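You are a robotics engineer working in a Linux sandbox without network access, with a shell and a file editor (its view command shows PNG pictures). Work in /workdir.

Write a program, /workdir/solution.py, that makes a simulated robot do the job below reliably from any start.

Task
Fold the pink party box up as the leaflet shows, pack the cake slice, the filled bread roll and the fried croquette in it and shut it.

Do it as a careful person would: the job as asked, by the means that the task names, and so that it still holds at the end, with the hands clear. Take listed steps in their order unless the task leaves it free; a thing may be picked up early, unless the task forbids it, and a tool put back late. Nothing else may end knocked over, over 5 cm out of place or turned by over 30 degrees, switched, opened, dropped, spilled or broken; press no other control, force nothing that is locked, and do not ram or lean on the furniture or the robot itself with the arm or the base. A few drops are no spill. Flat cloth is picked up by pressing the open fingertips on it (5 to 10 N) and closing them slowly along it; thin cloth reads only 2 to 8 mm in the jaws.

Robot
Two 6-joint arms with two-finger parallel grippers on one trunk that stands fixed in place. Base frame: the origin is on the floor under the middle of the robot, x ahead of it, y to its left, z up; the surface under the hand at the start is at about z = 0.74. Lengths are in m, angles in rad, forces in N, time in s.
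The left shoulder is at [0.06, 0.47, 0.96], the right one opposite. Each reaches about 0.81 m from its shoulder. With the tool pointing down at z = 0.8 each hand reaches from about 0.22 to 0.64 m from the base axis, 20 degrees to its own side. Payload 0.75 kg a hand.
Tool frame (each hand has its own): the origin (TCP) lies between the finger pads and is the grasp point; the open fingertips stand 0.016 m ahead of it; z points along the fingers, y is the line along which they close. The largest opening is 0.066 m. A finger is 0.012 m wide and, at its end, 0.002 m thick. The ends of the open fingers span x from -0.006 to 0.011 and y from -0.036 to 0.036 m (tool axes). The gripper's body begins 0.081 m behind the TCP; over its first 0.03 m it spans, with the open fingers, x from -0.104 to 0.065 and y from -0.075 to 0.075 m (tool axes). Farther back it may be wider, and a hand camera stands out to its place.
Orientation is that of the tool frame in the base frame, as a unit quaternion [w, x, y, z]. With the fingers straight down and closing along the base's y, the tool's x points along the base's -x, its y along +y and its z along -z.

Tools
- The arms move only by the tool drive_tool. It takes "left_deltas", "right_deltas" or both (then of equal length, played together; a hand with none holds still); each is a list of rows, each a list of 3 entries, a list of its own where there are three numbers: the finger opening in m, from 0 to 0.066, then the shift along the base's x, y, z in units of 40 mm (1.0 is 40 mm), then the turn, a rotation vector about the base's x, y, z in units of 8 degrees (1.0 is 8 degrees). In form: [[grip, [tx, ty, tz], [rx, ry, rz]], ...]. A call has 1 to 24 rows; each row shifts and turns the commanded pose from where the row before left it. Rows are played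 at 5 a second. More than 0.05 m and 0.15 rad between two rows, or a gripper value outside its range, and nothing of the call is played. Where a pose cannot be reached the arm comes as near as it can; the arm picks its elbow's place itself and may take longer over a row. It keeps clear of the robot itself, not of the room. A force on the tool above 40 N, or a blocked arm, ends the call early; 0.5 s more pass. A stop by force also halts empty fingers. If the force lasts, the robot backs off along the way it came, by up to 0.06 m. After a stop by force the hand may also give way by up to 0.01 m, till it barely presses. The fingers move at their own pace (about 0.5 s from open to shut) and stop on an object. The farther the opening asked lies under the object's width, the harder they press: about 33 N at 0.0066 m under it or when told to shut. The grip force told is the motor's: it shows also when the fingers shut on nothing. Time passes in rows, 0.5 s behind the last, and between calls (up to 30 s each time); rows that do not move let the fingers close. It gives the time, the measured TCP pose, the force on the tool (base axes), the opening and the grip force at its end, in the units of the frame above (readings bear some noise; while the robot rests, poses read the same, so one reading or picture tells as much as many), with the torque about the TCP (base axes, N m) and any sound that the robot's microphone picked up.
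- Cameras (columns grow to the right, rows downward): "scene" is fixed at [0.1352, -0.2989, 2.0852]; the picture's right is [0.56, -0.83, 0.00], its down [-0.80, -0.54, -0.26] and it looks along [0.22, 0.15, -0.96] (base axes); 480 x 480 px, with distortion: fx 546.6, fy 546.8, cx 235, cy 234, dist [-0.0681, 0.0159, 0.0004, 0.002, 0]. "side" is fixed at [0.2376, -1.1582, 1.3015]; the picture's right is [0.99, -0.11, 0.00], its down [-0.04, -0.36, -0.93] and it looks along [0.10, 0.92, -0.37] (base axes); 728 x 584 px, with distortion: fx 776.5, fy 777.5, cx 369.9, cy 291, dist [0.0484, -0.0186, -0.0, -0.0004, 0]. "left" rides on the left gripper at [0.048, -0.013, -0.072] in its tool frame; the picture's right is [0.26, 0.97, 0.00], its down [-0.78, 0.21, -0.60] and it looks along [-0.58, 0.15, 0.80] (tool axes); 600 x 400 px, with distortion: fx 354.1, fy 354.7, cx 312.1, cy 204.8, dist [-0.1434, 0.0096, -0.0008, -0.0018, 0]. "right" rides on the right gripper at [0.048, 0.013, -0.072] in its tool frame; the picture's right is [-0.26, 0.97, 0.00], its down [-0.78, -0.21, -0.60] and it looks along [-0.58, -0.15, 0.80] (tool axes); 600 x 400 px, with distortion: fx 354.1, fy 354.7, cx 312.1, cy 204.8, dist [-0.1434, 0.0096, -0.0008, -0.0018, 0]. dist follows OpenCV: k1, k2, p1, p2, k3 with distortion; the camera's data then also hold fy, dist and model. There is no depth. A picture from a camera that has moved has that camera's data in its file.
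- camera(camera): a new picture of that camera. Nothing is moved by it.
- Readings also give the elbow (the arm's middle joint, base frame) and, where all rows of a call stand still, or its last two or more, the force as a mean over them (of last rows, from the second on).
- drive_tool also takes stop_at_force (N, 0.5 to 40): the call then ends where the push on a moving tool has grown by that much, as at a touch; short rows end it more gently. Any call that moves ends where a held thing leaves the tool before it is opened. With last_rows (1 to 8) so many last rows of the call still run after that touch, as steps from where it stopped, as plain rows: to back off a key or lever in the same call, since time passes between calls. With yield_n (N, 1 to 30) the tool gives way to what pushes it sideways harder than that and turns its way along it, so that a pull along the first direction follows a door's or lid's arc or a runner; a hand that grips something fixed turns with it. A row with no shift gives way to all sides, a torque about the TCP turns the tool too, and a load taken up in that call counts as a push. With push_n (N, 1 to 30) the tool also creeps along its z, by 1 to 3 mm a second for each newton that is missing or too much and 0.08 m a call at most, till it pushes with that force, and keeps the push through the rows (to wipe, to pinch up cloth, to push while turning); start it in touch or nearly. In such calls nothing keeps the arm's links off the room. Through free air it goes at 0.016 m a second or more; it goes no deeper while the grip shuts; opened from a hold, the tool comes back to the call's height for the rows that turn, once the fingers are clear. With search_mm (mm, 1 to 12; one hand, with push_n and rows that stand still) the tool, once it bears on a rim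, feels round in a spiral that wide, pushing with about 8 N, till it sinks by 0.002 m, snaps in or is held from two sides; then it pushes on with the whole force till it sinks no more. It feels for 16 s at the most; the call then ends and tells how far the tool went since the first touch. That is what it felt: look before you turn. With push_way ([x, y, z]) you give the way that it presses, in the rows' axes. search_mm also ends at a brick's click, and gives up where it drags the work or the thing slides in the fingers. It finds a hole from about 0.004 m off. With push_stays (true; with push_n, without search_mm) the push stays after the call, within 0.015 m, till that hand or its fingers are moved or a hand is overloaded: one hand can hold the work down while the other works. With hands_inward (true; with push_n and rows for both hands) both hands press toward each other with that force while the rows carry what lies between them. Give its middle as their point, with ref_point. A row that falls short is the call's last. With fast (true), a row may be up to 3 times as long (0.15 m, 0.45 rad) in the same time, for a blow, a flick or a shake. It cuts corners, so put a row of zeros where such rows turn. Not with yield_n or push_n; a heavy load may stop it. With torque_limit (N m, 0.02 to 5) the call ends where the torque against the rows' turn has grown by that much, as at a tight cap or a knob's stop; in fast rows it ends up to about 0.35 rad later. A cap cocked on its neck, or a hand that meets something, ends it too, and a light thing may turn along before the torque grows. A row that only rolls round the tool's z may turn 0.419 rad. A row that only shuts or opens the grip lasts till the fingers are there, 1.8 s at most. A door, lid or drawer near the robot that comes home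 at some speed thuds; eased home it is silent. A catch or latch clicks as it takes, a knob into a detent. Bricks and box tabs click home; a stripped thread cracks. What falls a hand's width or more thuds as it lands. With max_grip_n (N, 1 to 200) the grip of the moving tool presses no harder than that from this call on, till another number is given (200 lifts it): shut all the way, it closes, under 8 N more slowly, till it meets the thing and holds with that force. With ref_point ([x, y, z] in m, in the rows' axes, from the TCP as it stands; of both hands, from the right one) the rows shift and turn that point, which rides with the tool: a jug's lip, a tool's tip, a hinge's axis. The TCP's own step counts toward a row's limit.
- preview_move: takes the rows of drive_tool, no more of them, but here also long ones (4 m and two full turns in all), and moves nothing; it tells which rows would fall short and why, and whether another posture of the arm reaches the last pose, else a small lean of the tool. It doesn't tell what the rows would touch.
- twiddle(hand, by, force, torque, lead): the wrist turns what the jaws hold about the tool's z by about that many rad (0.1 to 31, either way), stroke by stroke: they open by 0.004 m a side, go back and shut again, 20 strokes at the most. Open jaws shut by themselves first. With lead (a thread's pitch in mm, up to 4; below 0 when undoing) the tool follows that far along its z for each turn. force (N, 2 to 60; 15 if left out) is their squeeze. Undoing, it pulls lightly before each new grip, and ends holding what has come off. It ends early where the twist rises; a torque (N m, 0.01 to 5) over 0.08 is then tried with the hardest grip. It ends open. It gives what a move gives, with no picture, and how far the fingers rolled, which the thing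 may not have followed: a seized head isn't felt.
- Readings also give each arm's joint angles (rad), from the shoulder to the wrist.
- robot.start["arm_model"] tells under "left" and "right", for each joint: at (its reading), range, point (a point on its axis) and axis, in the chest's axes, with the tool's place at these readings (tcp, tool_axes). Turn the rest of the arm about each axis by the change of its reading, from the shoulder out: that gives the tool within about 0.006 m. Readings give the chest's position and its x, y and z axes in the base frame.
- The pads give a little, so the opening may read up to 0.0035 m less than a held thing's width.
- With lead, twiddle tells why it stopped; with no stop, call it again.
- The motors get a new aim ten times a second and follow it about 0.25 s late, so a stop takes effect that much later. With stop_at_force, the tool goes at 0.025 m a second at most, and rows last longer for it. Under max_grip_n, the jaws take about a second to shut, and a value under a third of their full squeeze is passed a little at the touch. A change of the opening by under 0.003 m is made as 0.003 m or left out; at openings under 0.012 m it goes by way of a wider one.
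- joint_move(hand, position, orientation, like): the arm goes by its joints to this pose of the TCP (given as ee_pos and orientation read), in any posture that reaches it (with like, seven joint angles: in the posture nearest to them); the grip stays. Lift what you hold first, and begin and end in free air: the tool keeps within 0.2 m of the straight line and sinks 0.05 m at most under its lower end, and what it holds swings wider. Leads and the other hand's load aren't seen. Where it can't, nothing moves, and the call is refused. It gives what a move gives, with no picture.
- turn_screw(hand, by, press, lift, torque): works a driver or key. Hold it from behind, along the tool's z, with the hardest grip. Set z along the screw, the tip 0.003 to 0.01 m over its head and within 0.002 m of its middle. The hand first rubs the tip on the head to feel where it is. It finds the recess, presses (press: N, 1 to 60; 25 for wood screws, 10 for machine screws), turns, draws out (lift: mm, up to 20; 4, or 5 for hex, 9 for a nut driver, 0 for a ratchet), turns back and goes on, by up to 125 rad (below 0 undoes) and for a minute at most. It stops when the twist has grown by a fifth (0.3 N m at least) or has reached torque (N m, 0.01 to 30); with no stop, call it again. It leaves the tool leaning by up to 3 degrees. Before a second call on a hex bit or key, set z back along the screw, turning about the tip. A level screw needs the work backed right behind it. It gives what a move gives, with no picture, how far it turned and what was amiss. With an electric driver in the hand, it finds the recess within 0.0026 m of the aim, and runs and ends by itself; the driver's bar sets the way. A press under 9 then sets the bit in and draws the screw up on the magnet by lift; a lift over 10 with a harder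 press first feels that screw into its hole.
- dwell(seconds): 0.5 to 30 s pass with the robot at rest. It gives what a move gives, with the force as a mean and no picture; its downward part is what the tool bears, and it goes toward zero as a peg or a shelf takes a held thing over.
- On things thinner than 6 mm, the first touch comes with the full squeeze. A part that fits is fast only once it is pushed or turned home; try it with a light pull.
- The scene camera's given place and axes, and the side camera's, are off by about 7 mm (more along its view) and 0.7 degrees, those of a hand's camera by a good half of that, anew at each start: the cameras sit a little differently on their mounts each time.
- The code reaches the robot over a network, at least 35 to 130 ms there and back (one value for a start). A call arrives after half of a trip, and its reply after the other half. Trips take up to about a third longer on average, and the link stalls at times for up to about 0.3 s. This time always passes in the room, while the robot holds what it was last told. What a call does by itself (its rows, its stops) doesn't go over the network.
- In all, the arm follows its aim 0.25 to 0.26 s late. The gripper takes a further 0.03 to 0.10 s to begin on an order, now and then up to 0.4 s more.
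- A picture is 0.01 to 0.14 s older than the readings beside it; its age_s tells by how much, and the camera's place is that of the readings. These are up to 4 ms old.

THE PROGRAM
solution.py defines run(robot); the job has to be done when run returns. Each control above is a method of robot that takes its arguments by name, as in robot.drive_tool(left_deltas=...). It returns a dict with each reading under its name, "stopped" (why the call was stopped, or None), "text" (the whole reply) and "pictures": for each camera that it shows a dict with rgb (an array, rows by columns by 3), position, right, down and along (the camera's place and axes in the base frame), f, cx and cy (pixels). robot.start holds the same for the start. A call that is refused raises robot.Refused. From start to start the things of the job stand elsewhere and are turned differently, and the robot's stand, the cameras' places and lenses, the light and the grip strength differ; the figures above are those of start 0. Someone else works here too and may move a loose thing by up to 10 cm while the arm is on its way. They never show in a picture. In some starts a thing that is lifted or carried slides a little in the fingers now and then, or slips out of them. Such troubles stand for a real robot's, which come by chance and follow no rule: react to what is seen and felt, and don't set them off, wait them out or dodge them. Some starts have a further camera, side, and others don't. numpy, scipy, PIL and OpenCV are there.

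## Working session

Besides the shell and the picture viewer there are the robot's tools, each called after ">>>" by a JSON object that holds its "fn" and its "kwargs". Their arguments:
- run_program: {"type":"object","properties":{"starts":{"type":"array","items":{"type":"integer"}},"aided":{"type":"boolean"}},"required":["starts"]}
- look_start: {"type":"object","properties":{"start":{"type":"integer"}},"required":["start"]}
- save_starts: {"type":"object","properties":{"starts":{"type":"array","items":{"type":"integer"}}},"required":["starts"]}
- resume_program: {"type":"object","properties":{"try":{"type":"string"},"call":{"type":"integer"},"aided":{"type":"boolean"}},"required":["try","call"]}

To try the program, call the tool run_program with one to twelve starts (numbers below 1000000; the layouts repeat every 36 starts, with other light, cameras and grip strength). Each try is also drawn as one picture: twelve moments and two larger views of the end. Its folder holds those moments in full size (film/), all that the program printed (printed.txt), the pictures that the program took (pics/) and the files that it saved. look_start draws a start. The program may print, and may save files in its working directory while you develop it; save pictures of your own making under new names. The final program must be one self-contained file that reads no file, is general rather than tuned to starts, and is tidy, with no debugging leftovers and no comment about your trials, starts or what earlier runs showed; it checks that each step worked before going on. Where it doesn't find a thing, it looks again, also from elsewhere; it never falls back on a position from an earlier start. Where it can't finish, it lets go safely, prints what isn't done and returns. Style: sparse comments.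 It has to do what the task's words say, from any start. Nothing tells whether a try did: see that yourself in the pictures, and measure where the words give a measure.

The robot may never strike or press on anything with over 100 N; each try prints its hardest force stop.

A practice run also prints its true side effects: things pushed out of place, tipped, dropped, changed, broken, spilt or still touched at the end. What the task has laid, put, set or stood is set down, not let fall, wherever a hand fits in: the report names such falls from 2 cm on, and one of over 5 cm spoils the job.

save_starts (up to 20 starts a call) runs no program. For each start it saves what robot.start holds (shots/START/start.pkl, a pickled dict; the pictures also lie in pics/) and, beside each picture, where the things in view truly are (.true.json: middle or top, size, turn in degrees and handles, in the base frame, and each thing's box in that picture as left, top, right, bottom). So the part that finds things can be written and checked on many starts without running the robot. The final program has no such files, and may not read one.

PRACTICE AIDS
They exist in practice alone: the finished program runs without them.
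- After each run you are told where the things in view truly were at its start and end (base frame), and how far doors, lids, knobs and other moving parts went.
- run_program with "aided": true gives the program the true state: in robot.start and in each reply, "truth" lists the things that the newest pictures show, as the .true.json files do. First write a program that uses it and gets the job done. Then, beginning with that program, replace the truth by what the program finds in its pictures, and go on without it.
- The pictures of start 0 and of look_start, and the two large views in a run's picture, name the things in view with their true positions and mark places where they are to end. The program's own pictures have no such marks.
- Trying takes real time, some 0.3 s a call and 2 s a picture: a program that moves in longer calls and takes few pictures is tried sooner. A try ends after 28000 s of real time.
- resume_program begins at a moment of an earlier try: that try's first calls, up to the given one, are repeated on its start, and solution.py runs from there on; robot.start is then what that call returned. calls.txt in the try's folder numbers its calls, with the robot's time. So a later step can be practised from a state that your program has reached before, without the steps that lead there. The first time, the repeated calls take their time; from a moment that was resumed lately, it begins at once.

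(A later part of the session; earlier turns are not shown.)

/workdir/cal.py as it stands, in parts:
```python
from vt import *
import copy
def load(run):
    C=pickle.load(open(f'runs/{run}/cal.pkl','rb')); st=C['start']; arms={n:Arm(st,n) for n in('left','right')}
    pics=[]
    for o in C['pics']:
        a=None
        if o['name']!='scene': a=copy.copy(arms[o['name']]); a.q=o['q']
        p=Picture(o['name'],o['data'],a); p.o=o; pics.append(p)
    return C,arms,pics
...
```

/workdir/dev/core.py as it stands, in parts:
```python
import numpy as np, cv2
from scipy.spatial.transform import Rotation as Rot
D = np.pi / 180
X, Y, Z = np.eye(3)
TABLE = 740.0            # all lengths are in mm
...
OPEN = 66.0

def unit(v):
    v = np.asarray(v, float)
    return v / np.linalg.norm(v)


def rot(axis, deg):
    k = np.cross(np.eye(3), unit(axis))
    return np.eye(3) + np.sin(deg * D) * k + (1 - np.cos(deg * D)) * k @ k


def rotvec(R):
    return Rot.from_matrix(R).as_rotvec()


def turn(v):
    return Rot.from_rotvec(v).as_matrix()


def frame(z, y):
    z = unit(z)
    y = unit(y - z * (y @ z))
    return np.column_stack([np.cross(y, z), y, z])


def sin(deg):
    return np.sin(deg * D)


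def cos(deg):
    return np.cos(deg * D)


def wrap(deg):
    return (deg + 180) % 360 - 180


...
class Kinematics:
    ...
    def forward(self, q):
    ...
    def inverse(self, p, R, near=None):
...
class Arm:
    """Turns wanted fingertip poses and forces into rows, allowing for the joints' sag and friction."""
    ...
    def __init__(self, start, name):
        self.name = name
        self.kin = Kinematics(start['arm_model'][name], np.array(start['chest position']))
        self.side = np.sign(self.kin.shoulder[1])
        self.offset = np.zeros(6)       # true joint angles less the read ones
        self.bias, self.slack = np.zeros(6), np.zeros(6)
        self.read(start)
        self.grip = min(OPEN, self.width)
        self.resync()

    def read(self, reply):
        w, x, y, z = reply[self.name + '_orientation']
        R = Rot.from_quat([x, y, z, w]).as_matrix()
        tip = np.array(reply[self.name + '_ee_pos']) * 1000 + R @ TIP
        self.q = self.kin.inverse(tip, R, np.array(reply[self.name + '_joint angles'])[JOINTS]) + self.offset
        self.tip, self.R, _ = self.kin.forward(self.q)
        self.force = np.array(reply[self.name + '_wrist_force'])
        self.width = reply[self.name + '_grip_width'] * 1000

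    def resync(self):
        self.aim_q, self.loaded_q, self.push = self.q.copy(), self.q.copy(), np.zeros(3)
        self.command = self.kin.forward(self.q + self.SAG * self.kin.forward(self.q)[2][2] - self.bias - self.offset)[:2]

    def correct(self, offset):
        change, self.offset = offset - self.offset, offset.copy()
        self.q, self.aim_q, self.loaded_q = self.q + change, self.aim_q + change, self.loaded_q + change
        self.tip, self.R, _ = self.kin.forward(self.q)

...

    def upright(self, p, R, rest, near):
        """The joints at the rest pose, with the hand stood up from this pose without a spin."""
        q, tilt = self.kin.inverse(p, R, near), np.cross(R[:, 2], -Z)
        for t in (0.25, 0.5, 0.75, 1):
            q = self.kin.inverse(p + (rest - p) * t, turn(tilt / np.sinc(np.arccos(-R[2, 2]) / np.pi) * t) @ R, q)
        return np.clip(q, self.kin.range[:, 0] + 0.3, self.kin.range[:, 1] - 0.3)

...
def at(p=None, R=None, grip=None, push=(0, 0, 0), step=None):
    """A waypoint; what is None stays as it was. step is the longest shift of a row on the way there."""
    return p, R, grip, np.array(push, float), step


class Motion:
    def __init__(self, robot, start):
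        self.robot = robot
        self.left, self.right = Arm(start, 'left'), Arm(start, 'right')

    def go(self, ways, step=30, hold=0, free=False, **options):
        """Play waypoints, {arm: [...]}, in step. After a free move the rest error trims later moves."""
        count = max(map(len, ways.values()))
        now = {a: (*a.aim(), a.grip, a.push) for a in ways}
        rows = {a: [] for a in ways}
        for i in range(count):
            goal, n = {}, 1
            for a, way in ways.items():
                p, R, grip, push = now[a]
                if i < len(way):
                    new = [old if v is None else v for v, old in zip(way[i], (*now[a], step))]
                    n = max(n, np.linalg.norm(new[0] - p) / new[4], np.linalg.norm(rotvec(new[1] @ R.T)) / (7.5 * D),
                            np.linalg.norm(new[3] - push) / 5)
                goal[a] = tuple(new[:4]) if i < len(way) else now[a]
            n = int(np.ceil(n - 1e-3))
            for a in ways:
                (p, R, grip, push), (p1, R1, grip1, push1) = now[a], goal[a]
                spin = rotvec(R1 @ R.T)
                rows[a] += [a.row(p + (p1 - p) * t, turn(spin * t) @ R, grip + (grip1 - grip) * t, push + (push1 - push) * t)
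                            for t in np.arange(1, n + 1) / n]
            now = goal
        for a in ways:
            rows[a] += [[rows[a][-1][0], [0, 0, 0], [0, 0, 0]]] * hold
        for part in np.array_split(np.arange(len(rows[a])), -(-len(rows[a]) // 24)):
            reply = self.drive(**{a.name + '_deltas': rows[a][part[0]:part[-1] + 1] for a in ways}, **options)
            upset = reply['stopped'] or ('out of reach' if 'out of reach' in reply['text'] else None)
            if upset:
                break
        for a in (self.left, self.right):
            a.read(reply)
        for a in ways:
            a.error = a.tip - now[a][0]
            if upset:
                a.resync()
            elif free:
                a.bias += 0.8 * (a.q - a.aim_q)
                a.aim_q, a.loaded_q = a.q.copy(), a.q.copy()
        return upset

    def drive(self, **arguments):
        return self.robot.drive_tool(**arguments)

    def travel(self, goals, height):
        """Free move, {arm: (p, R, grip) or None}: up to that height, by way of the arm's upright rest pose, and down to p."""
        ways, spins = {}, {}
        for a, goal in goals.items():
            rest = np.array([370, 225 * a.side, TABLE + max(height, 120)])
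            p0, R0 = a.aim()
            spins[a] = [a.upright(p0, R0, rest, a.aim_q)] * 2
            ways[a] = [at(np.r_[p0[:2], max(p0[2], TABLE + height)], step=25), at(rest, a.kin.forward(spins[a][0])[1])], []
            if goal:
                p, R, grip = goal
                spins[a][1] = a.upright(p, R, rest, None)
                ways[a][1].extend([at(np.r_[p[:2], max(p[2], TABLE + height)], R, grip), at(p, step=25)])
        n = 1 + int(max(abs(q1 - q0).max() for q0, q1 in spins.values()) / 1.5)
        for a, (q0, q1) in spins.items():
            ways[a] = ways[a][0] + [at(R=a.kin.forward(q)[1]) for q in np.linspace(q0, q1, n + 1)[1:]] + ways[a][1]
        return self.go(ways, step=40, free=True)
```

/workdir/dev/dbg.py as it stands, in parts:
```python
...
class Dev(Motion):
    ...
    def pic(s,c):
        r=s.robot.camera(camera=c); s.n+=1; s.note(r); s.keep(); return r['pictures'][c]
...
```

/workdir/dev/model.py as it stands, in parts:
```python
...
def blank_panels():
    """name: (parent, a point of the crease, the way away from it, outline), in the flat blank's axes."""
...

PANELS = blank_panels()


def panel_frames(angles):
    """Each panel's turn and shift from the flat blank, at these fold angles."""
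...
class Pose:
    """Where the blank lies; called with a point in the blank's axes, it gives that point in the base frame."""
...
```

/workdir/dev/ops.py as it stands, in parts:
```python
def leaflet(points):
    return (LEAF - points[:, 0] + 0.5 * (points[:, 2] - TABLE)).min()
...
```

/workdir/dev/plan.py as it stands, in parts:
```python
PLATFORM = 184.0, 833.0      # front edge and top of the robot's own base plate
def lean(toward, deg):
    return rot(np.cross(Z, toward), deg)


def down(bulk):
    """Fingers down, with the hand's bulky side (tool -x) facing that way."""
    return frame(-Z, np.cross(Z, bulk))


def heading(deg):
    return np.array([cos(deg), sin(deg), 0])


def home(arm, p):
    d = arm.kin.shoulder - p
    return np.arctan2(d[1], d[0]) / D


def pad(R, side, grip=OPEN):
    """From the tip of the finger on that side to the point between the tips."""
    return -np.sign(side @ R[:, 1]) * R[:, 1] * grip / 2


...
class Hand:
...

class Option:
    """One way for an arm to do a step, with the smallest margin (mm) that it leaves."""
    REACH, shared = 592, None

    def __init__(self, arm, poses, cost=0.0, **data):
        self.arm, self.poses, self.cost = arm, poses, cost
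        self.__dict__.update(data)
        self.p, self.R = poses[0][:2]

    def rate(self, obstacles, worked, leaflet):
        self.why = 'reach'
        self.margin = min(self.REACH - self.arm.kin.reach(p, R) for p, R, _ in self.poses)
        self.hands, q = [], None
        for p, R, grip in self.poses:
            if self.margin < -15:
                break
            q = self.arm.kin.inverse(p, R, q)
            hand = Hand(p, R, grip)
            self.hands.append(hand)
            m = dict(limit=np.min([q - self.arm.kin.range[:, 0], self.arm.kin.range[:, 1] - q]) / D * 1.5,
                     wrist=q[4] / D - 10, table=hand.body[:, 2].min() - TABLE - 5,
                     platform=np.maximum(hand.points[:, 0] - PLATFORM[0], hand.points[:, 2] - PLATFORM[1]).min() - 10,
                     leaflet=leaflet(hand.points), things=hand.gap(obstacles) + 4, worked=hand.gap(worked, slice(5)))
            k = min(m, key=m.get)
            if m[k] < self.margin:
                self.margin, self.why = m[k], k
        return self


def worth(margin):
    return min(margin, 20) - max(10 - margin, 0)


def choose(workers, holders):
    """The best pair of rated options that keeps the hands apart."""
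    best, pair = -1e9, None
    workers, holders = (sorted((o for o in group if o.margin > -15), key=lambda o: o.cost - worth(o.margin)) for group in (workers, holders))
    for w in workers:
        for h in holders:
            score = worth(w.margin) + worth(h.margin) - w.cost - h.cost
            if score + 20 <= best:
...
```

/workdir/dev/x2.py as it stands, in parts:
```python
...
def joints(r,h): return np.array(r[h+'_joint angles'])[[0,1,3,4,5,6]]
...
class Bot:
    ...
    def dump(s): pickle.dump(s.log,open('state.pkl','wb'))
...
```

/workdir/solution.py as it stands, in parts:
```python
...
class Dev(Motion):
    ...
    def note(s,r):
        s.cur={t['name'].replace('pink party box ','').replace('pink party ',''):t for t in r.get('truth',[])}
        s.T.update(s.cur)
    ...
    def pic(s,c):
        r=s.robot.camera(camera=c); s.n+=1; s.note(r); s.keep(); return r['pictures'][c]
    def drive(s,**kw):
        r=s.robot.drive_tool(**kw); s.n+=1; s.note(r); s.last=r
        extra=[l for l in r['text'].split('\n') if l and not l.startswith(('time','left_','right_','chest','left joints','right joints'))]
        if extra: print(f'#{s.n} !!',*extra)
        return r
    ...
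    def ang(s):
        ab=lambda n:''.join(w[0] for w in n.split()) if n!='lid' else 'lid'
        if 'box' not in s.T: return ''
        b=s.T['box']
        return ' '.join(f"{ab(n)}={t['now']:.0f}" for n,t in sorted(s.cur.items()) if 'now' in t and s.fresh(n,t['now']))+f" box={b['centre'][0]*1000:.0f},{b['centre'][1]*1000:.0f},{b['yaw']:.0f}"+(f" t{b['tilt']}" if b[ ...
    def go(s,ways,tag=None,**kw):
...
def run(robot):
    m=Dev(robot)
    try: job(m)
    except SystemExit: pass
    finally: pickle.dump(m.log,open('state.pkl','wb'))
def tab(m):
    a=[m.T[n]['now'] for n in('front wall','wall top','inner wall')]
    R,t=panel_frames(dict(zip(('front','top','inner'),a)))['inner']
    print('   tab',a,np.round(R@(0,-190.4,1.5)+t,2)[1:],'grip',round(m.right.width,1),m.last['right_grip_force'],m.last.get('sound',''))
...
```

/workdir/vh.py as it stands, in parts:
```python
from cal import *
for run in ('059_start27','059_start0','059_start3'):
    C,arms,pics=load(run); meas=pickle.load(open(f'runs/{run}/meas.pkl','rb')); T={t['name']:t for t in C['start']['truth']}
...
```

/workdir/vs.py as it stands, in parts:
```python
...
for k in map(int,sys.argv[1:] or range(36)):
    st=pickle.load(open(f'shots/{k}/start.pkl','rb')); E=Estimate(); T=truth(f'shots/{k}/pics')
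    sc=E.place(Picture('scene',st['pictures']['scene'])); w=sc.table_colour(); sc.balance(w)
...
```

```bash
cd /workdir; mkdir -p old; cp -r dev old/dev1; cat > dev/see.py <<'E'
CREASES = list(PANELS)[1:]


def outline_samples(spacing=6):
    """Points along every panel's outline: its number, the point, and the way out of the panel there."""
    rows = []
    for number, (_, _, _, outline) in enumerate(PANELS.values()):
        corners = np.array(outline, float)
        sense = np.sign(cv2.contourArea(corners.astype(np.float32), True))
        for a, b in zip(corners, np.roll(corners, -1, 0)):
            n, (dx, dy) = int(np.linalg.norm(b - a) / spacing), unit(b - a)
            rows += [(number, *(a + (b - a) * (i + 0.5) / n), 0, dy * sense, -dx * sense, 0) for i in range(n)]
    rows = np.array(rows)
    return rows[:, 0].astype(int), rows[:, 1:4], rows[:, 4:]


PANEL_OF, EDGE_POINTS, EDGE_OUT = outline_samples()


def sample(image, pixels):
    pixels = pixels.astype(np.float32)
    return cv2.remap(image, pixels[..., 0], pixels[..., 1], cv2.INTER_LINEAR, borderMode=cv2.BORDER_REPLICATE)


class Picture:
    def __init__(self, data, arm=None):
        self.name, self.arm = arm.name if arm else 'scene', arm
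        self.rgb = cv2.GaussianBlur(data['rgb'].astype(np.float32), (0, 0), 0.7) + 4
        self.size = np.array(self.rgb.shape[1::-1])
        self.balance(np.ones(3))
        self.K = np.array([[data['f'], 0, data['cx']], [0, data.get('fy', data['f']), data['cy']], [0, 0, 1]])
        self.dist = np.array(data.get('dist', np.zeros(5)), float)
        self.mount = np.array(data['position']) * 1000, frame(np.array(data['along']), np.array(data['down']))
        if arm:
            self.q = arm.q - arm.offset
            p, R, _ = arm.kin.forward(self.q)
            self.mount = R.T @ (self.mount[0] - p), R.T @ self.mount[1]

    def balance(self, white):
        r, g, b = (self.rgb / white.astype(np.float32)).transpose(2, 0, 1)
        self.light = (r + g + b) / 3
        self.yellow = ((r + g) / 2 - b) / self.light
        self.pink = (r + 1.7 * b - 2.7 * g) / self.light - 0.6 * np.maximum(self.yellow - 0.15, 0)
        self.light /= np.percentile(self.light, 85)

    def table_colour(self):
        _, pixels, seen = self.plan(0, (420, 50), (110, 500), 5)
        bright = seen & (sample(self.light, pixels) > 0.6) & (sample(self.yellow, pixels) < 0.45)
        pink = sample(self.pink, pixels)[bright]
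        return np.median(sample(self.rgb, pixels)[bright][pink <= np.percentile(pink, 25)], 0)

    def place(self, error, offset=None):
        """Put the camera where it truly is, given the errors of its mount and of the arm's joints."""
        p, R = self.arm.kin.forward(self.q + offset)[:2] if self.arm else (np.zeros(3), np.eye(3))
        self.p, self.R = p + R @ (self.mount[0] + error[:3]), R @ turn(error[3:]) @ self.mount[1]

    def project(self, points):
        local = (points - self.p) @ self.R
        xy = local[..., :2] / np.maximum(local[..., 2:], 1)
        xy /= np.maximum(1, np.linalg.norm(xy, axis=-1, keepdims=True) / 1.5)
        x, y = xy[..., 0], xy[..., 1]
        k1, k2, p1, p2, k3 = self.dist
        r = x * x + y * y
        radial = 1 + r * (k1 + r * (k2 + r * k3))
        return np.stack([x * radial + 2 * p1 * x * y + p2 * (r + 2 * x * x),
                         y * radial + p1 * (r + 2 * y * y) + 2 * p2 * x * y], -1) * self.K[[0, 1], [0, 1]] + self.K[:2, 2]

    def shows(self, pixels):
        return ((pixels > 4) & (pixels < self.size - 5)).all(-1)

    def plan(self, height, centre, half, step):
        """A level grid of points, with the pixels that show them and whether these lie in the picture."""
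        axes = [c + np.arange(-h, h + 1e-3, step) for c, h in zip(centre, half)]
        grid = np.stack(np.meshgrid(*axes, [TABLE + height], indexing='ij'), -1)[:, :, 0]
        pixels = self.project(grid)
        return grid, pixels, self.shows(pixels)

    def edges(self, pixels, normals, reach):
        """How far out along each normal the card ends against the table, and whether it does so clearly."""
        steps = np.arange(-reach - 5, reach + 6)
        line = pixels[:, None] + normals[:, None] * steps[:, None]
        pink, light = sample(self.pink, line), sample(self.light, line)

        def part(values, *offsets):
            return np.mean([values[:, 5 + k:len(steps) - 5 + k] for k in offsets], 0)

        drop = part(pink, -3, -2, -1) - part(pink, 1, 2, 3)
        good = (drop > 0.17) & (part(pink, -3, -2) > 0.15) & (np.minimum(part(light, 3, 4), part(light, 5)) > 0.45)
        good &= self.shows(line[:, 5:-5])
        best = np.argmax(good * drop * (1 - 0.5 * np.abs(steps[5:-5]) / reach), 1)
        slope = np.maximum(-np.diff(np.take_along_axis(pink, best[:, None] + np.arange(2, 9), 1)), 0) ** 2 + 1e-9
        return steps[5 + best] + slope @ np.arange(-2.5, 3) / slope.sum(1), good[np.arange(len(best)), best]


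class Estimate:
    """The blank's pose and fold angles with the errors of the cameras and joints, in one Kalman filter."""
    BOX, FOLDS = np.arange(3), np.arange(3, 18)
    CAMERA = {'scene': np.arange(18, 24), 'left': np.arange(24, 30), 'right': np.arange(30, 36)}
    OFFSET = {'left': np.arange(36, 42), 'right': np.arange(42, 48)}
    DELTA = np.r_[np.full(18, 0.1), np.tile([0.1] * 3 + [1e-4] * 3, 3), np.full(12, 1e-4)]

    def __init__(self):
        self.x = np.zeros(48)
        self.P = np.diag(np.r_[500, 500, 90, [0.3] * 15, 7, 7, 12, [0.7 * D] * 3, ([3.5, 3.5, 6] + [0.4 * D] * 3) * 2,
                               np.array([1.5, 1, 1, 3.5, 2, 3] * 2) * D] ** 2)

    @property
    def box(self):
        return Pose(*self.x[self.BOX])

    @property
    def angles(self):
        return dict(zip(CREASES, self.x[self.FOLDS]))

    def put(self, index, values, spread):
        self.x[index] = values
        self.P[index], self.P[:, index] = 0, 0
        self.loosen(index, spread)

    def loosen(self, index, spread):
        self.P[index, index] += np.square(spread)

    def fold(self, angles, spread=8):
        self.put(self.FOLDS[[CREASES.index(name) for name in angles]], list(angles.values()), spread)

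    def place(self, picture, x=None):
        x = self.x if x is None else x
        picture.place(x[self.CAMERA[picture.name]], x[self.OFFSET[picture.name]] if picture.arm else None)
        return picture

    def frames(self, x):
        box = Pose(*x[self.BOX])
        R, t = map(np.array, zip(*panel_frames(dict(zip(CREASES, x[self.FOLDS]))).values()))
        return box.R @ R, t @ box.R.T + box.c

    def silhouette(self, picture, x):
        """The mask of the card's faces, and the outline samples on its rim: number, point, normal and pixels per mm."""
        R, t = self.frames(x)
        inside = np.einsum('ni,ni->n', R[:, :, 2], self.place(picture, x).p - t) > 1.5
        local, R, t = EDGE_POINTS + Z * 3 * inside[PANEL_OF, None], R[PANEL_OF], t[PANEL_OF]
        points = np.einsum('nij,nj->ni', R, local) + t
        pixels = picture.project(points)
        mask = np.zeros(picture.size[::-1], np.uint8)
        for number in range(len(PANELS)):
            cv2.fillPoly(mask, [np.round(pixels[PANEL_OF == number] * 8).astype(np.int32)], 1, shift=3)
        out, along = (picture.project(points + np.einsum('nij,nj->ni', R, way)) - pixels for way in (EDGE_OUT, np.cross(Z, EDGE_OUT)))
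        normals = along[:, ::-1] * [1, -1] / (np.linalg.norm(along, axis=1, keepdims=True) + 1e-9)
        normals *= np.sign(np.sum(normals * out, 1, keepdims=True))
        scale = picture.K[0, 0] / np.linalg.norm(points - picture.p, axis=1)
        steps = np.c_[-2 - scale, -4 - scale, 2 + 2 * scale, 3 + 4 * scale, 4 + 7 * scale]
        cover = sample(mask, pixels[:, None] + normals[:, None] * steps[..., None])
        rim = np.nonzero(picture.shows(pixels) & (cover == [1, 1, 0, 0, 0]).all(1))[0]
        return mask, rim, local[rim], normals[rim], scale[rim]

    def fit(self, picture):
        """Fit the card's rim to the picture, if it fits. Gives how many rim samples agree and how many don't."""
        x, prior, reach = self.x, np.linalg.inv(self.P), None
        active = np.r_[self.BOX, self.FOLDS, self.CAMERA[picture.name], self.OFFSET.get(picture.name, self.BOX[:0])]
        while reach is None or reach > 2:
            _, rim, local, normals, scale = self.silhouette(picture, x)
            if len(rim) < 8:
                return 0, 0

            def pixels(x):
                R, t = self.frames(x)
                return self.place(picture, x).project(np.einsum('nij,nj->ni', R[PANEL_OF[rim]], local) + t[PANEL_OF[rim]])

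            now, J = pixels(x), np.zeros((len(rim), len(x)))
            for i in active:
                J[:, i] = np.sum((pixels(x + np.eye(len(x))[i] * self.DELTA[i]) - now) * normals, 1) / self.DELTA[i]
            reach = reach * 0.6 if reach else min(4 + 2.5 * np.percentile(np.sum(J @ self.P * J, 1), 85) ** 0.5, 70)
            miss, found = picture.edges(now, normals, max(int(reach), 3))
            noise, rest = 0.4 + 0.5 * scale, miss
            for k in (3, 2, 1.5, 1, 1):
                weights = found / (3 * noise + reach / 3) ** 2 / (1 + (rest / (noise + reach / 4) / k) ** 2) ** 2
                P = np.linalg.inv(prior + J.T * weights @ J)
                new = self.x + P @ (J.T * weights) @ (miss + J @ (x - self.x))
                rest = miss - J @ (new - x)
            x = new
        lit = sample(picture.light, now[:, None] + normals[:, None] * np.array([[-3], [5]])).min(1) > 0.45
        agree = found & (np.abs(rest) < 2.5 * noise)
        agree, differ, surprise = agree.sum(), (lit & ~agree).sum(), (x - self.x) @ prior @ (x - self.x)
        self.debug = pixels(x), found & (np.abs(rest) < 2.5 * noise), lit, surprise  #DEV
        if agree < 12 + 1.5 * differ or surprise > 60:
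            return 0, differ + agree * (surprise > 60)
        self.x, self.P = x, (P + P.T) / 2
        return agree, differ

    def search(self, picture, yaws):
        """The pose at which the card's shape best covers what is pink, found in a plan view at 4 mm a pixel."""
        grid, pixels, seen = self.place(picture).plan(3, (450, 100), (600, 800), 4)
        votes = np.where(sample(picture.pink, pixels) > 0.17, 1.0, -1.0 * (sample(picture.light, pixels) > 0.45)) * seen
        i, j, found = 135, 200, []
        for yaw in yaws:
            shape = sample(self.silhouette(picture, np.r_[grid[i, j, :2], yaw, self.x[3:]])[0], pixels[i - 80:i + 81, j - 80:j + 81])
            score = cv2.matchTemplate(votes.astype(np.float32), shape.astype(np.float32), cv2.TM_CCORR) / shape.sum()
            found.append((score.max(), *grid[80:-80, 80:-80].reshape(-1, 3)[score.argmax(), :2], yaw))
        return max(found)


def blobs(mask, joined=None):
    count, labels = cv2.connectedComponents((mask if joined is None else joined).astype(np.uint8))
    return [mask & (labels == i) for i in range(1, count)]


def grown(mask, radius):
    return cv2.distanceTransform((~mask).astype(np.uint8), cv2.DIST_L2, 5) <= radius


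def square(size):
    return np.ones((int(size), int(size)), np.uint8)


class Table:
    """The table's near and right edges and the leaflet that stands on it, from a scene picture."""

    def __init__(self, picture, blank):
        grid, pixels, seen = picture.plan(0, (550, 0), (400, 700), 4)
        x, y = grid[:, 0, 0], grid[0, :, 1]
        pink, light, yellow = (sample(channel, pixels) for channel in (picture.pink, picture.light, picture.yellow))
        top = seen & (light > 0.55) & (np.abs(yellow) < 0.15)
        self.near = x[(top[:, (y > -300) & (y < 400)].mean(1) < 0.25) & (x < 400)].max(initial=x[0])
        self.right = y[(top[(x > self.near + 20) & (x < 650)].mean(0) < 0.2) & (y < -250)].max(initial=y[0])
        prints = seen & (pink > 0.15) & ~grown(sample(blank, pixels) > 0, 5) & (grid[..., 0] > self.near + 200) & (grid[..., 1] > self.right + 40)
        prints = cv2.erode(prints.astype(np.uint8), square(3)) > 0
        if prints.sum() < 100:
            raise Trouble('the leaflet is not in view')
        self.leaflet = ConvexHull(grid[max(blobs(prints, grown(prints, 11)), key=np.sum)][:, :2]).equations

    def room(self, points):
        """How far these points stay from the leaflet, which leans back and reaches beyond its drawings."""
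        back = np.maximum(-self.leaflet[:, 0], 0) * 0.5 * (points[:, 2:] - TABLE)
        return (points[:, :2] @ self.leaflet[:, :2].T + self.leaflet[:, 2] + back).max(1).min() - 35


class Food:
    SIZES = {'cake slice': (54, 42, 28, 1), 'bread roll': (51, 51, 28, 25), 'croquette': (58, 24, 21, 9)}  # with the corner radius

    def __init__(self, kind, centre, axis):
        self.kind, self.centre, self.axis = kind, np.r_[centre[:2], TABLE], axis
        self.length, self.width, self.height, corner = self.SIZES[kind]
        half = np.array([self.length, self.width]) / 2
        flat = np.stack(np.meshgrid(*np.linspace(-half, half, 9).T), -1).reshape(-1, 2)
        core = np.clip(flat, corner - half, half - corner)
        flat = core + (flat - core) / np.maximum(np.linalg.norm(flat - core, axis=1, keepdims=True) / corner, 1)
        self.points = self.centre + flat @ [axis, np.cross(Z, axis)] + Z * (self.height - min(corner, 6))

    def gap(self, points):
        return np.linalg.norm(self.points[:, None, :2] - points[:, :2], axis=2).min(initial=999)


def patch_shape(points):
    """The middle of a patch, its long axis, and how many times longer than wide it is."""
    values, vectors = np.linalg.eigh(np.cov(points[:, :2].T) + 1e-6 * np.eye(2))
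    return points.mean(0), np.r_[vectors[:, 1], 0], (values[1] / values[0]) ** 0.5


def find_cake(picture, table, *window):
    """By the row of three blue dots on its icing."""
    grid, pixels, seen = picture.plan(30, *window)
    step, turns = window[-1], np.array([rot(Z, a) for a in range(0, 180, 6)])
    blue = np.where(sample(picture.light, pixels) > 0.5, -sample(picture.yellow, pixels), -1).astype(np.float32)
    seen &= (grid[..., 0] > table.near) & (grid[..., 1] > table.right)
    spots = np.argwhere(seen & (blue > 0.04) & (cv2.morphologyEx(blue, cv2.MORPH_TOPHAT, square(16 / step)) > 0.02))[:30000]
    if not len(spots):
        return []
    pattern = np.array([(x, y, 0) for y in (0, -12, 12) for x in (-15, 0, 15)]) @ turns.transpose(0, 2, 1)
    values = sample(blue, (spots[:, None] + pattern[..., :2].reshape(-1, 2) / step)[..., ::-1]).reshape(-1, len(turns), 9)
    score = (values[..., :3].min(2) - np.maximum(values[..., 3:].max(2), 0)) * (values.min(2) > -0.3)
    spot, way = np.unravel_index(score.argmax(), score.shape)
    if score.max() < 0.025:
        return []
    near = (np.abs((grid - grid[tuple(spots[spot])]) @ turns[way])[..., :2] < (24, 11)).all(2)
    dots = near & (blue > values[spot, way, :3].min() - score.max() / 2)
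    return [Food('cake slice', *patch_shape(grid[dots])[:2])]


def find_foods(picture, table, centre=(480, -30), half=(300, 600), step=2):
    """The foods in view; the roll and the croquette show as a round and a long orange patch."""
    cake = find_cake(picture, table, centre, half, step)
    grid, pixels, seen = picture.plan(14, centre, half, step)
    seen &= (grid[..., 0] > table.near) & (grid[..., 1] > table.right)
    mask = seen & (sample(picture.yellow, pixels) > 0.45) & (sample(picture.light, pixels) > 0.25)
    foods = list(cake)
    for patch in blobs(cv2.morphologyEx(mask.astype(np.uint8), cv2.MORPH_OPEN, square(10 / step)) > 0):
        if 800 < patch.sum() * step ** 2 < 3000:
            middle, axis, slimness = patch_shape(grid[patch])
            if all(f.gap(middle[None]) > 10 for f in cake):
                foods.append(Food('bread roll' if slimness < 1.6 else 'croquette', middle, axis))
    return foods
E
python3 - <<'E'
s=open('/workdir/dev/core.py').read()
s=s.replace("import numpy as np, cv2\nfrom scipy.spatial.transform import Rotation as Rot\n","import copy\n\nimport cv2\nimport numpy as np\nfrom scipy.spatial import ConvexHull\nfrom scipy.spatial.transform import Rotation as Rot\n\n")
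s=s.replace("\n\ndef unit(v):",'\n\nclass Trouble(Exception):\n    """A step went wrong in a way that another try may mend."""\n\n\ndef unit(v):',1)
s=s.replace("    k = np.cross(np.eye(3), unit(axis))\n","    x, y, z = unit(axis)\n    k = np.array([[0, -z, y], [z, 0, -x], [-y, x, 0]])\n")
open('/workdir/dev/core.py','w').write(s)
E
cat > vt.py <<'E'
import sys,pickle,json,glob,time
STATE=None
for n in ['core','model','see']: exec(open(f'dev/{n}.py').read())
np.set_printoptions(precision=1,suppress=True,linewidth=160)
def draw(E,pic,k=1):
    im=cv2.resize(np.clip(pic.rgb[...,::-1],0,255).astype(np.uint8),None,fx=k,fy=k,interpolation=cv2.INTER_CUBIC)
    for p,a,l in zip(*E.debug[:3]):
        cv2.circle(im,tuple(np.round(((p+0.5)*k-0.5)*8).astype(int)),10,(0,200,0) if a else (0,0,255) if l else (255,128,0),-1,cv2.LINE_AA,3)
    return im
def truth(d):
    T={}
    for f in glob.glob(d+'/*.true.json'):
        for t in json.load(open(f))['things']: T[t['name']]=t
    return T
E
cat > cal3.py <<'E'
from vt import *
for run in ('059_start27','059_start0','059_start3'):
    C=pickle.load(open(f'runs/{run}/cal.pkl','rb')); st=C['start']; arms={n:Arm(st,n) for n in('left','right')}; pics=[]; W={}
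    for o in C['pics']:
        a=None
        if o['name']!='scene': a=copy.copy(arms[o['name']]); a.q=o['q']
        p=Estimate().place(Picture(o['data'],a)); p.balance(W.setdefault(p.name,p.table_colour()) if p.name not in W else W[p.name]); pics.append(p)
    def calib(ps):
        E=Estimate(); s=E.search(pics[0],range(-180,180,4)); E.put(E.BOX,s[1:],(25,25,3)); r=[E.fit(pics[0])]
        for p in ps:
            for n in E.OFFSET: E.loosen(E.OFFSET[n],0.05*D)
            r.append(E.fit(p)+(round(E.debug[3]),))
        return E,r
    t0=time.time(); F,r=calib(pics[1:]); print(run,time.time()-t0,[tuple(map(int,x)) for x in r if x[0]==0 or x[-1]>15],F.x[:3],C['T']['centre'],C['T']['yaw'],F.x[24:27],F.x[30:33])
    def tips(E): return np.array([(p.arm.kin.forward(p.q+E.x[E.OFFSET[p.name]])[0]-E.box.c)@E.box.R for p in pics[1:]])
    for n in (3,5,7):
      for off in (0,7,13):
        E,r=calib([pics[1+off+i+k] for i in range(n) for k in (0,20)]); d=tips(E)-tips(F)
        print(n,'rms',np.sqrt((d**2).mean(0)),'max',np.abs(d).max(0),'fail',sum(x[0]==0 for x in r),E.x[:3]-F.x[:3])
E
python3 cal3.py
```

```text
059_start27 3.4075796604156494 [] [ 480.6  301.5 -168.4] [0.48, 0.304, 0.741] -168.0 [ 1.2  0.3 -0.7] [-0.5  0.4 -9.5]
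3 rms [1.9 1.  0.8] max [2.6 2.9 1.4] fail 0 [4.1 0.8 0. ]
3 rms [3.1 0.8 0.9] max [5.1 2.1 1.6] fail 0 [2.8 0.2 0.3]
3 rms [2.9 0.6 1.8] max [5.4 1.7 3.1] fail 0 [2.  1.8 0.6]
5 rms [1.2 0.6 1.2] max [2.1 1.5 2.6] fail 0 [2.5 0.1 0. ]
5 rms [2.7 0.9 0.2] max [4.6 1.6 0.5] fail 0 [1.7 2.2 0.3]
5 rms [2.5 0.5 1.2] max [4.3 1.4 2. ] fail 0 [1.3 2.4 0.5]
7 rms [0.7 0.3 0.7] max [1.2 0.6 1.1] fail 0 [ 1.3 -0.1  0. ]
7 rms [1.8 0.5 0.8] max [3.1 1.  1.4] fail 0 [0.1 2.5 0.3]
7 rms [1.5 0.5 1.1] max [2.7 1.5 1.8] fail 0 [1.1 2.1 0.3]
059_start0 3.387927532196045 [] [441.2  23.1   6.1] [0.442, 0.023, 0.741] 6.0 [-4.1  2.5  3.4] [-3.3 -2.2  2.2]
3 rms [1.3 0.6 1. ] max [2.2 1.2 1.5] fail 0 [-2.2  0.1  0. ]
3 rms [0.4 1.  0.7] max [0.8 2.5 1.7] fail 0 [-0.4 -0.7  0. ]
3 rms [1.4 1.  1. ] max [3.  1.9 2.1] fail 0 [ 0.5 -4.   0.1]
5 rms [0.7 0.6 1.1] max [1.7 1.  1.8] fail 0 [-0.6 -0.6 -0. ]
5 rms [0.7 0.8 0.9] max [1.2 2.3 1.9] fail 0 [-0.3 -0.5  0.2]
5 rms [0.8 0.6 0.5] max [2.1 1.2 1.1] fail 0 [ 0.1 -1.9  0. ]
7 rms [0.5 0.5 0.1] max [1.  0.9 0.2] fail 0 [-0.8 -0.2  0. ]
7 rms [0.5 0.6 0.7] max [0.7 1.6 1.2] fail 0 [ 0.6 -0.3  0.1]
7 rms [0.4 0.4 0.6] max [1.1 0.8 1.1] fail 0 [ 0.5 -1.9 -0.1]
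059_start3 3.3309459686279297 [] [360.1 213.  159.2] [0.36, 0.214, 0.741] 160.0 [ 5.  -2.3 -8. ] [ 4.8  3.4 -9.6]
3 rms [1.5 1.4 2.1] max [2.2 2.1 3. ] fail 0 [-0.3  2.2 -0.1]
3 rms [1.8 1.2 2.2] max [2.7 2.1 3.2] fail 0 [-0.4  2.3 -0.1]
3 rms [1.4 1.8 4.1] max [2.3 3.6 7.1] fail 0 [-0.1  1.7  0.5]
5 rms [0.9 0.8 1.3] max [1.5 1.5 1.8] fail 0 [ 0.4  1.6 -0. ]
5 rms [0.8 1.1 1.3] max [1.4 1.8 1.7] fail 0 [ 0.9  1.2 -0.2]
5 rms [0.6 0.9 2.7] max [1.5 1.5 4.2] fail 0 [-0.1  0.6  0.1]
7 rms [0.4 0.8 1.6] max [1.  1.5 2.8] fail 0 [ 0.4  0.2 -0. ]
7 rms [0.8 0.3 0.7] max [1.4 1.1 1. ] fail 0 [ 0.7  1.  -0.1]
7 rms [0.4 1.1 1.3] max [1.3 2.1 1.9] fail 0 [-1.3  1.4  0.3]
```

```bash
cd /workdir; python3 - <<'E'
s=open('dev/core.py').read()
old=s[s.index("class Motion:"):]
new='''class Motion:
    def __init__(self, robot, start):
        self.robot, self.clicks = robot, 0
        self.arms = self.left, self.right = Arm(start, 'left'), Arm(start, 'right')

    def go(self, ways, step=30, hold=0, free=False, **options):
        """Play waypoints, {arm: [...]}, in step, then rest for hold rows. After a free move the rest error trims later moves."""
        now = {a: (*a.aim(), a.grip, a.push) for a in ways}
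        rows = {a: [] for a in ways}
        for i in range(max(map(len, ways.values()))):
            goal, n = dict(now), 1
            for a, way in ways.items():
                if i < len(way):
                    p, R, _, push = now[a]
                    *goal[a], longest = [old if new is None else new for new, old in zip(way[i], (*now[a], step))]
                    n = max(n, np.linalg.norm(goal[a][0] - p) / longest, np.linalg.norm(rotvec(goal[a][1] @ R.T)) / (7.5 * D),
                            np.linalg.norm(goal[a][3] - push) / 5)
            n = int(np.ceil(n - 1e-3))
            for a in ways:
                (p, R, grip, push), (p1, R1, grip1, push1) = now[a], goal[a]
                spin = rotvec(R1 @ R.T)
                rows[a] += [a.row(p + (p1 - p) * t, turn(spin * t) @ R, grip + (grip1 - grip) * t, push + (push1 - push) * t)
                            for t in np.arange(1, n + 1) / n]
            now = goal
        for a in ways:
            rows[a] += [[rows[a][-1][0], [0, 0, 0], [0, 0, 0]]] * hold
        try:
            for part in np.array_split(np.arange(len(rows[a])), -(-len(rows[a]) // 24)):
                self.drive(**{a.name + '_deltas': rows[a][part[0]:part[-1] + 1] for a in ways}, **options)
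        except Trouble:
            for a in ways:
                a.resync()
            raise
        for a in ways if free else ():
            a.bias += 0.8 * (a.q - a.aim_q)
            a.aim_q, a.loaded_q = a.q.copy(), a.q.copy()

    def drive(self, **arguments):
        try:
            reply = self.robot.drive_tool(**arguments)
        except self.robot.Refused as refusal:
            raise Trouble(refusal)
        for a in self.arms:
            a.read(reply)
        self.clicks += reply['text'].count('click')
        if reply['stopped'] or 'out of reach' in reply['text']:
            raise Trouble(reply['stopped'] or 'a pose is out of reach')

    def travel(self, goals, height):
        """Free move, {arm: (p, R, grip)}: up to that height, by way of the arm's upright rest pose, and down to p."""
        ways, spins = {}, {}
        for a, (p, R, grip) in goals.items():
            rest = np.array([370, 225 * a.side, TABLE + max(height, 120)])
            p0, R0 = a.aim()
            spins[a] = a.upright(p0, R0, rest, a.aim_q), a.upright(p, R, rest, None)
            ways[a] = ([at(a.above(p0, R0, height), step=25), at(rest, a.kin.forward(spins[a][0])[1])],
                       [at(a.above(p, R, height), R, grip), at(p, step=25)])
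        n = 1 + int(max(abs(q1 - q0).max() for q0, q1 in spins.values()) / 1.5)
        for a, (q0, q1) in spins.items():
            ways[a] = ways[a][0] + [at(R=a.kin.forward(q)[1]) for q in np.linspace(q0, q1, n + 1)[1:]] + ways[a][1]
        self.go(ways, step=40, free=True)
'''
s=s.replace(old,new)
s=s.replace('''    def upright(self, p, R, rest, near):''','''    def above(self, p, R, height):
        """The point over p at that height or more, drawn in as far as the arm's reach asks."""
        p = np.r_[p[:2], max(p[2], TABLE + height)]
        return p + unit((self.kin.shoulder - p) * [1, 1, 0]) * max(self.kin.reach(p, R) - 594, 0) * 1.1

    def upright(self, p, R, rest, near):''')
s=s.replace("        self.force = np.array(reply[self.name + '_wrist_force'])\n","")
open('dev/core.py','w').write(s)

s=open('dev/model.py').read()
s+='''
    def carried(self, other, p):
        """Where a point that goes with the blank in this pose lies in the other."""
        return other(*(self.R.T @ (p - self.c)))

    def near(self, other, shift, turned):
        return np.linalg.norm(other.c - self.c) < shift and abs(wrap(other.yaw - self.yaw)) < turned

    def towards(self, other, share):
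        return centred(self(*MIDDLE) * (1 - share) + other(*MIDDLE) * share, self.yaw + wrap(other.yaw - self.yaw) * share)


def centred(middle, yaw):
    return Pose(*(middle - rot(Z, yaw) @ MIDDLE)[:2], yaw)


def panel_points(box, angles, names):
    clouds = [np.zeros((0, 3))]
    for name, (R, t) in panel_frames(angles).items():
        if name in names:
            outline = np.array(PANELS[name][3])
            edge = np.vstack([np.linspace(a, b, int(np.linalg.norm(b - a) / 8) + 2) for a, b in zip(outline, np.roll(outline, 1, 0))])
            points = np.vstack([edge, (edge[::2] + outline.mean(0)) / 2])
            clouds.append((np.c_[points, np.full(len(points), 1.5)] @ R.T + t) @ box.R.T + box.c)
    return np.vstack(clouds)


def on_panel(box, name, angles, x, y, z=0):
    """A point of the flat blank, on the outside of the card unless z is given, at these fold angles."""
    R, t = panel_frames(angles)[name]
    return box(*(R @ (x, y, z) + t))
'''
s=s.replace("PANELS = blank_panels()\n","PANELS = blank_panels()\nMIDDLE = np.array([0, 54, 0])\n")
open('dev/model.py','w').write(s)

s=open('dev/plan.py').read()
s=s[:s.index("class Option:")]+'''class Option:
    """One way for an arm to do a step, with the smallest margin (mm) that it leaves."""
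    reach, margin, line = 592, 99, 0

    def __init__(self, arm, poses, cost=0.0, **data):
        self.arm, self.poses, self.cost = arm, poses, cost
        self.__dict__.update(data)
        self.p, self.R, self.grip = poses[0]

    def rate(self, table, things, worked=np.zeros((0, 3))):
        """things: what the hand must miss, pose by pose. worked: what its fingers alone may touch."""
        self.why = 'given' if self.margin < 20 else 'reach'  #DEV
        self.margin = min(self.margin, *(self.reach - self.arm.kin.reach(p, R) for p, R, _ in self.poses))
        self.hands, q = [], None
        for i, (p, R, grip) in enumerate(self.poses):
            if self.margin < -10:
                break
            q, hand = self.arm.kin.inverse(p, R, q), Hand(p, R, grip)
            self.hands.append(hand)
            margins = (np.min([q - self.arm.kin.range[:, 0], self.arm.kin.range[:, 1] - q]) / D * 1.5, q[4] / D - 10,
                       hand.body[:, 2].min() - TABLE - 5, table.room(hand.points),
                       np.maximum(hand.points[:, 0] - PLATFORM[0], hand.points[:, 2] - PLATFORM[1]).min() - 10,
                       hand.gap(things[min(i, len(things) - 1)]) + 4, hand.gap(worked, slice(5)))
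            if min(margins) < self.margin: self.why = 'limit wrist table leaflet platform things worked'.split()[np.argmin(margins)]  #DEV
            self.margin = min(self.margin, *margins)
        return self

    @property
    def merit(self):
        return worth(self.margin) - self.cost


def worth(margin):
    return min(margin, 20) - max(10 - margin, 0)


def ranked(options):
    return sorted((o for o in options if o.margin > -10), key=lambda o: -o.merit)


def choose(workers, holders, match):
    """The best matching pair of rated options that keeps the hands apart, after its smallest margin."""
    best, choice, holders = -np.inf, (-np.inf, None, None), ranked(holders)
    for w in ranked(workers):
        for h in holders:
            if w.merit + h.merit + 20 <= best:
                break
            if w.arm is not h.arm and match(w, h):
                apart = min(min(a.gap(h.hands[0].points), h.hands[0].gap(a.points)) for a in w.hands[:getattr(w, 'shared', None)])
                if w.merit + h.merit + worth(apart) > best:
                    best, choice = w.merit + h.merit + worth(apart), (min(w.margin, h.margin, apart - 4), w, h)
    return choice
'''
open('dev/plan.py','w').write(s)

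s=open('dev/see.py').read()
old=s[s.index("        lit = sample(picture.light, now"):s.index("        if agree < 12")]
new='''        across = pixels(x)[:, None] + normals[:, None] * np.outer(3 + 2 * noise, (-1, 1))[..., None]
        pink, light = sample(picture.pink, across).T, sample(picture.light, across).T
        agree = found & (np.abs(rest) < 2.5 * noise)
        differ = ~agree & ((pink[0] < 0.12) & (light[0] > 0.62) | (pink[1] > 0.2) & (light[1] > 0.4))
        self.debug = pixels(x), agree, differ, (x - self.x) @ prior @ (x - self.x)  #DEV
        agree, differ, surprise = agree.sum(), differ.sum(), (x - self.x) @ prior @ (x - self.x)
'''
s=s.replace(old,new).replace("-1.0 * (sample(picture.light, pixels) > 0.45)) * seen","-1.0 * (sample(picture.light, pixels) > 0.6)) * seen")
old=s[s.index("def patch_shape"):s.index("def find_cake")]
new='''def patch_shape(points, smear=np.zeros(3)):
    """A patch's middle, long axis, length and width, less the smear of its height in a slanted view."""
    values, vectors = np.linalg.eigh((np.cov(points.T) - np.outer(smear, smear) / 16)[:2, :2])
    return points.mean(0), np.r_[vectors[:, 1], 0], *(4 * np.sqrt(np.maximum(values[::-1], 1)))


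'''
s=s.replace(old,new)
old=s[s.index("        if 800 < patch.sum()"):]
new='''        ray = grid[patch].mean(0) - picture.p
        middle, axis, length, width = patch_shape(grid[patch], 24 * ray / ray[2])
        if 42 < length < 75 and width > 17 and all(f.gap(middle[None]) > 10 for f in cake):
            foods.append(Food('bread roll' if width > 38 else 'croquette', middle, axis))
    return foods
'''
s=s.replace(old,new)
open('dev/see.py','w').write(s)
E
cat > dev/base.py <<'E'
class Bench(Motion):
    """Keeps track of the box and the foods, and moves them about the table."""
    SPOTS = {'base': [(0, 15), (0, -30)], 'back': [(0, 90)], 'lid': [(0, 165), (0, 230)], 'front': [(0, -100)], 'inner': [(0, -165)],
             ('side', 1): [(105, 0)], ('side', -1): [(-105, 0)]}

    def __init__(self, robot, start):
        super().__init__(robot, start)
        self.estimate, self.table, self.white, self.foods, self.outcomes = Estimate(), None, {}, {}, [{}]

    @property
    def box(self):
        return self.estimate.box

    @property
    def angles(self):
        return self.estimate.angles

    def raised(self):
        return [name for name, (R, _) in panel_frames(self.angles).items() if R[2, 2] < 0.99]

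    def things(self, box, but=()):
        """Points on the raised panels and on the foods."""
        return np.vstack([panel_points(box, self.angles, [name for name in self.raised() if name not in but]),
                          *(food.points for kind, food in self.foods.items() if kind not in but)])

    def move(self, goals):
        top = max(panel_points(self.box, {**self.angles, **angles}, PANELS)[:, 2].max() for angles in self.outcomes)
        self.travel(goals, max(top - TABLE + 28, 90))

    def parked(self, arm, y=480):
        return np.array([300, y * arm.side, TABLE + 200]), down(X), OPEN

    def picture(self, arm=None):
        name = arm.name if arm else 'scene'
        reply = self.robot.camera(camera=name)
        if arm:
            arm.read(reply)
        picture = self.estimate.place(Picture(reply['pictures'][name], arm))
        if name not in self.white:
            self.white[name] = picture.table_colour()
        picture.balance(self.white[name])
        return picture

    def explain(self, pictures, shift):
        """Fit the likeliest outcome of the last step to the pictures. Gives how many rim samples agree and how many don't."""
        fits = []
        for angles in self.outcomes:
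            estimate = copy.deepcopy(self.estimate)
            estimate.loosen(Estimate.BOX, (shift, shift, shift / 3))
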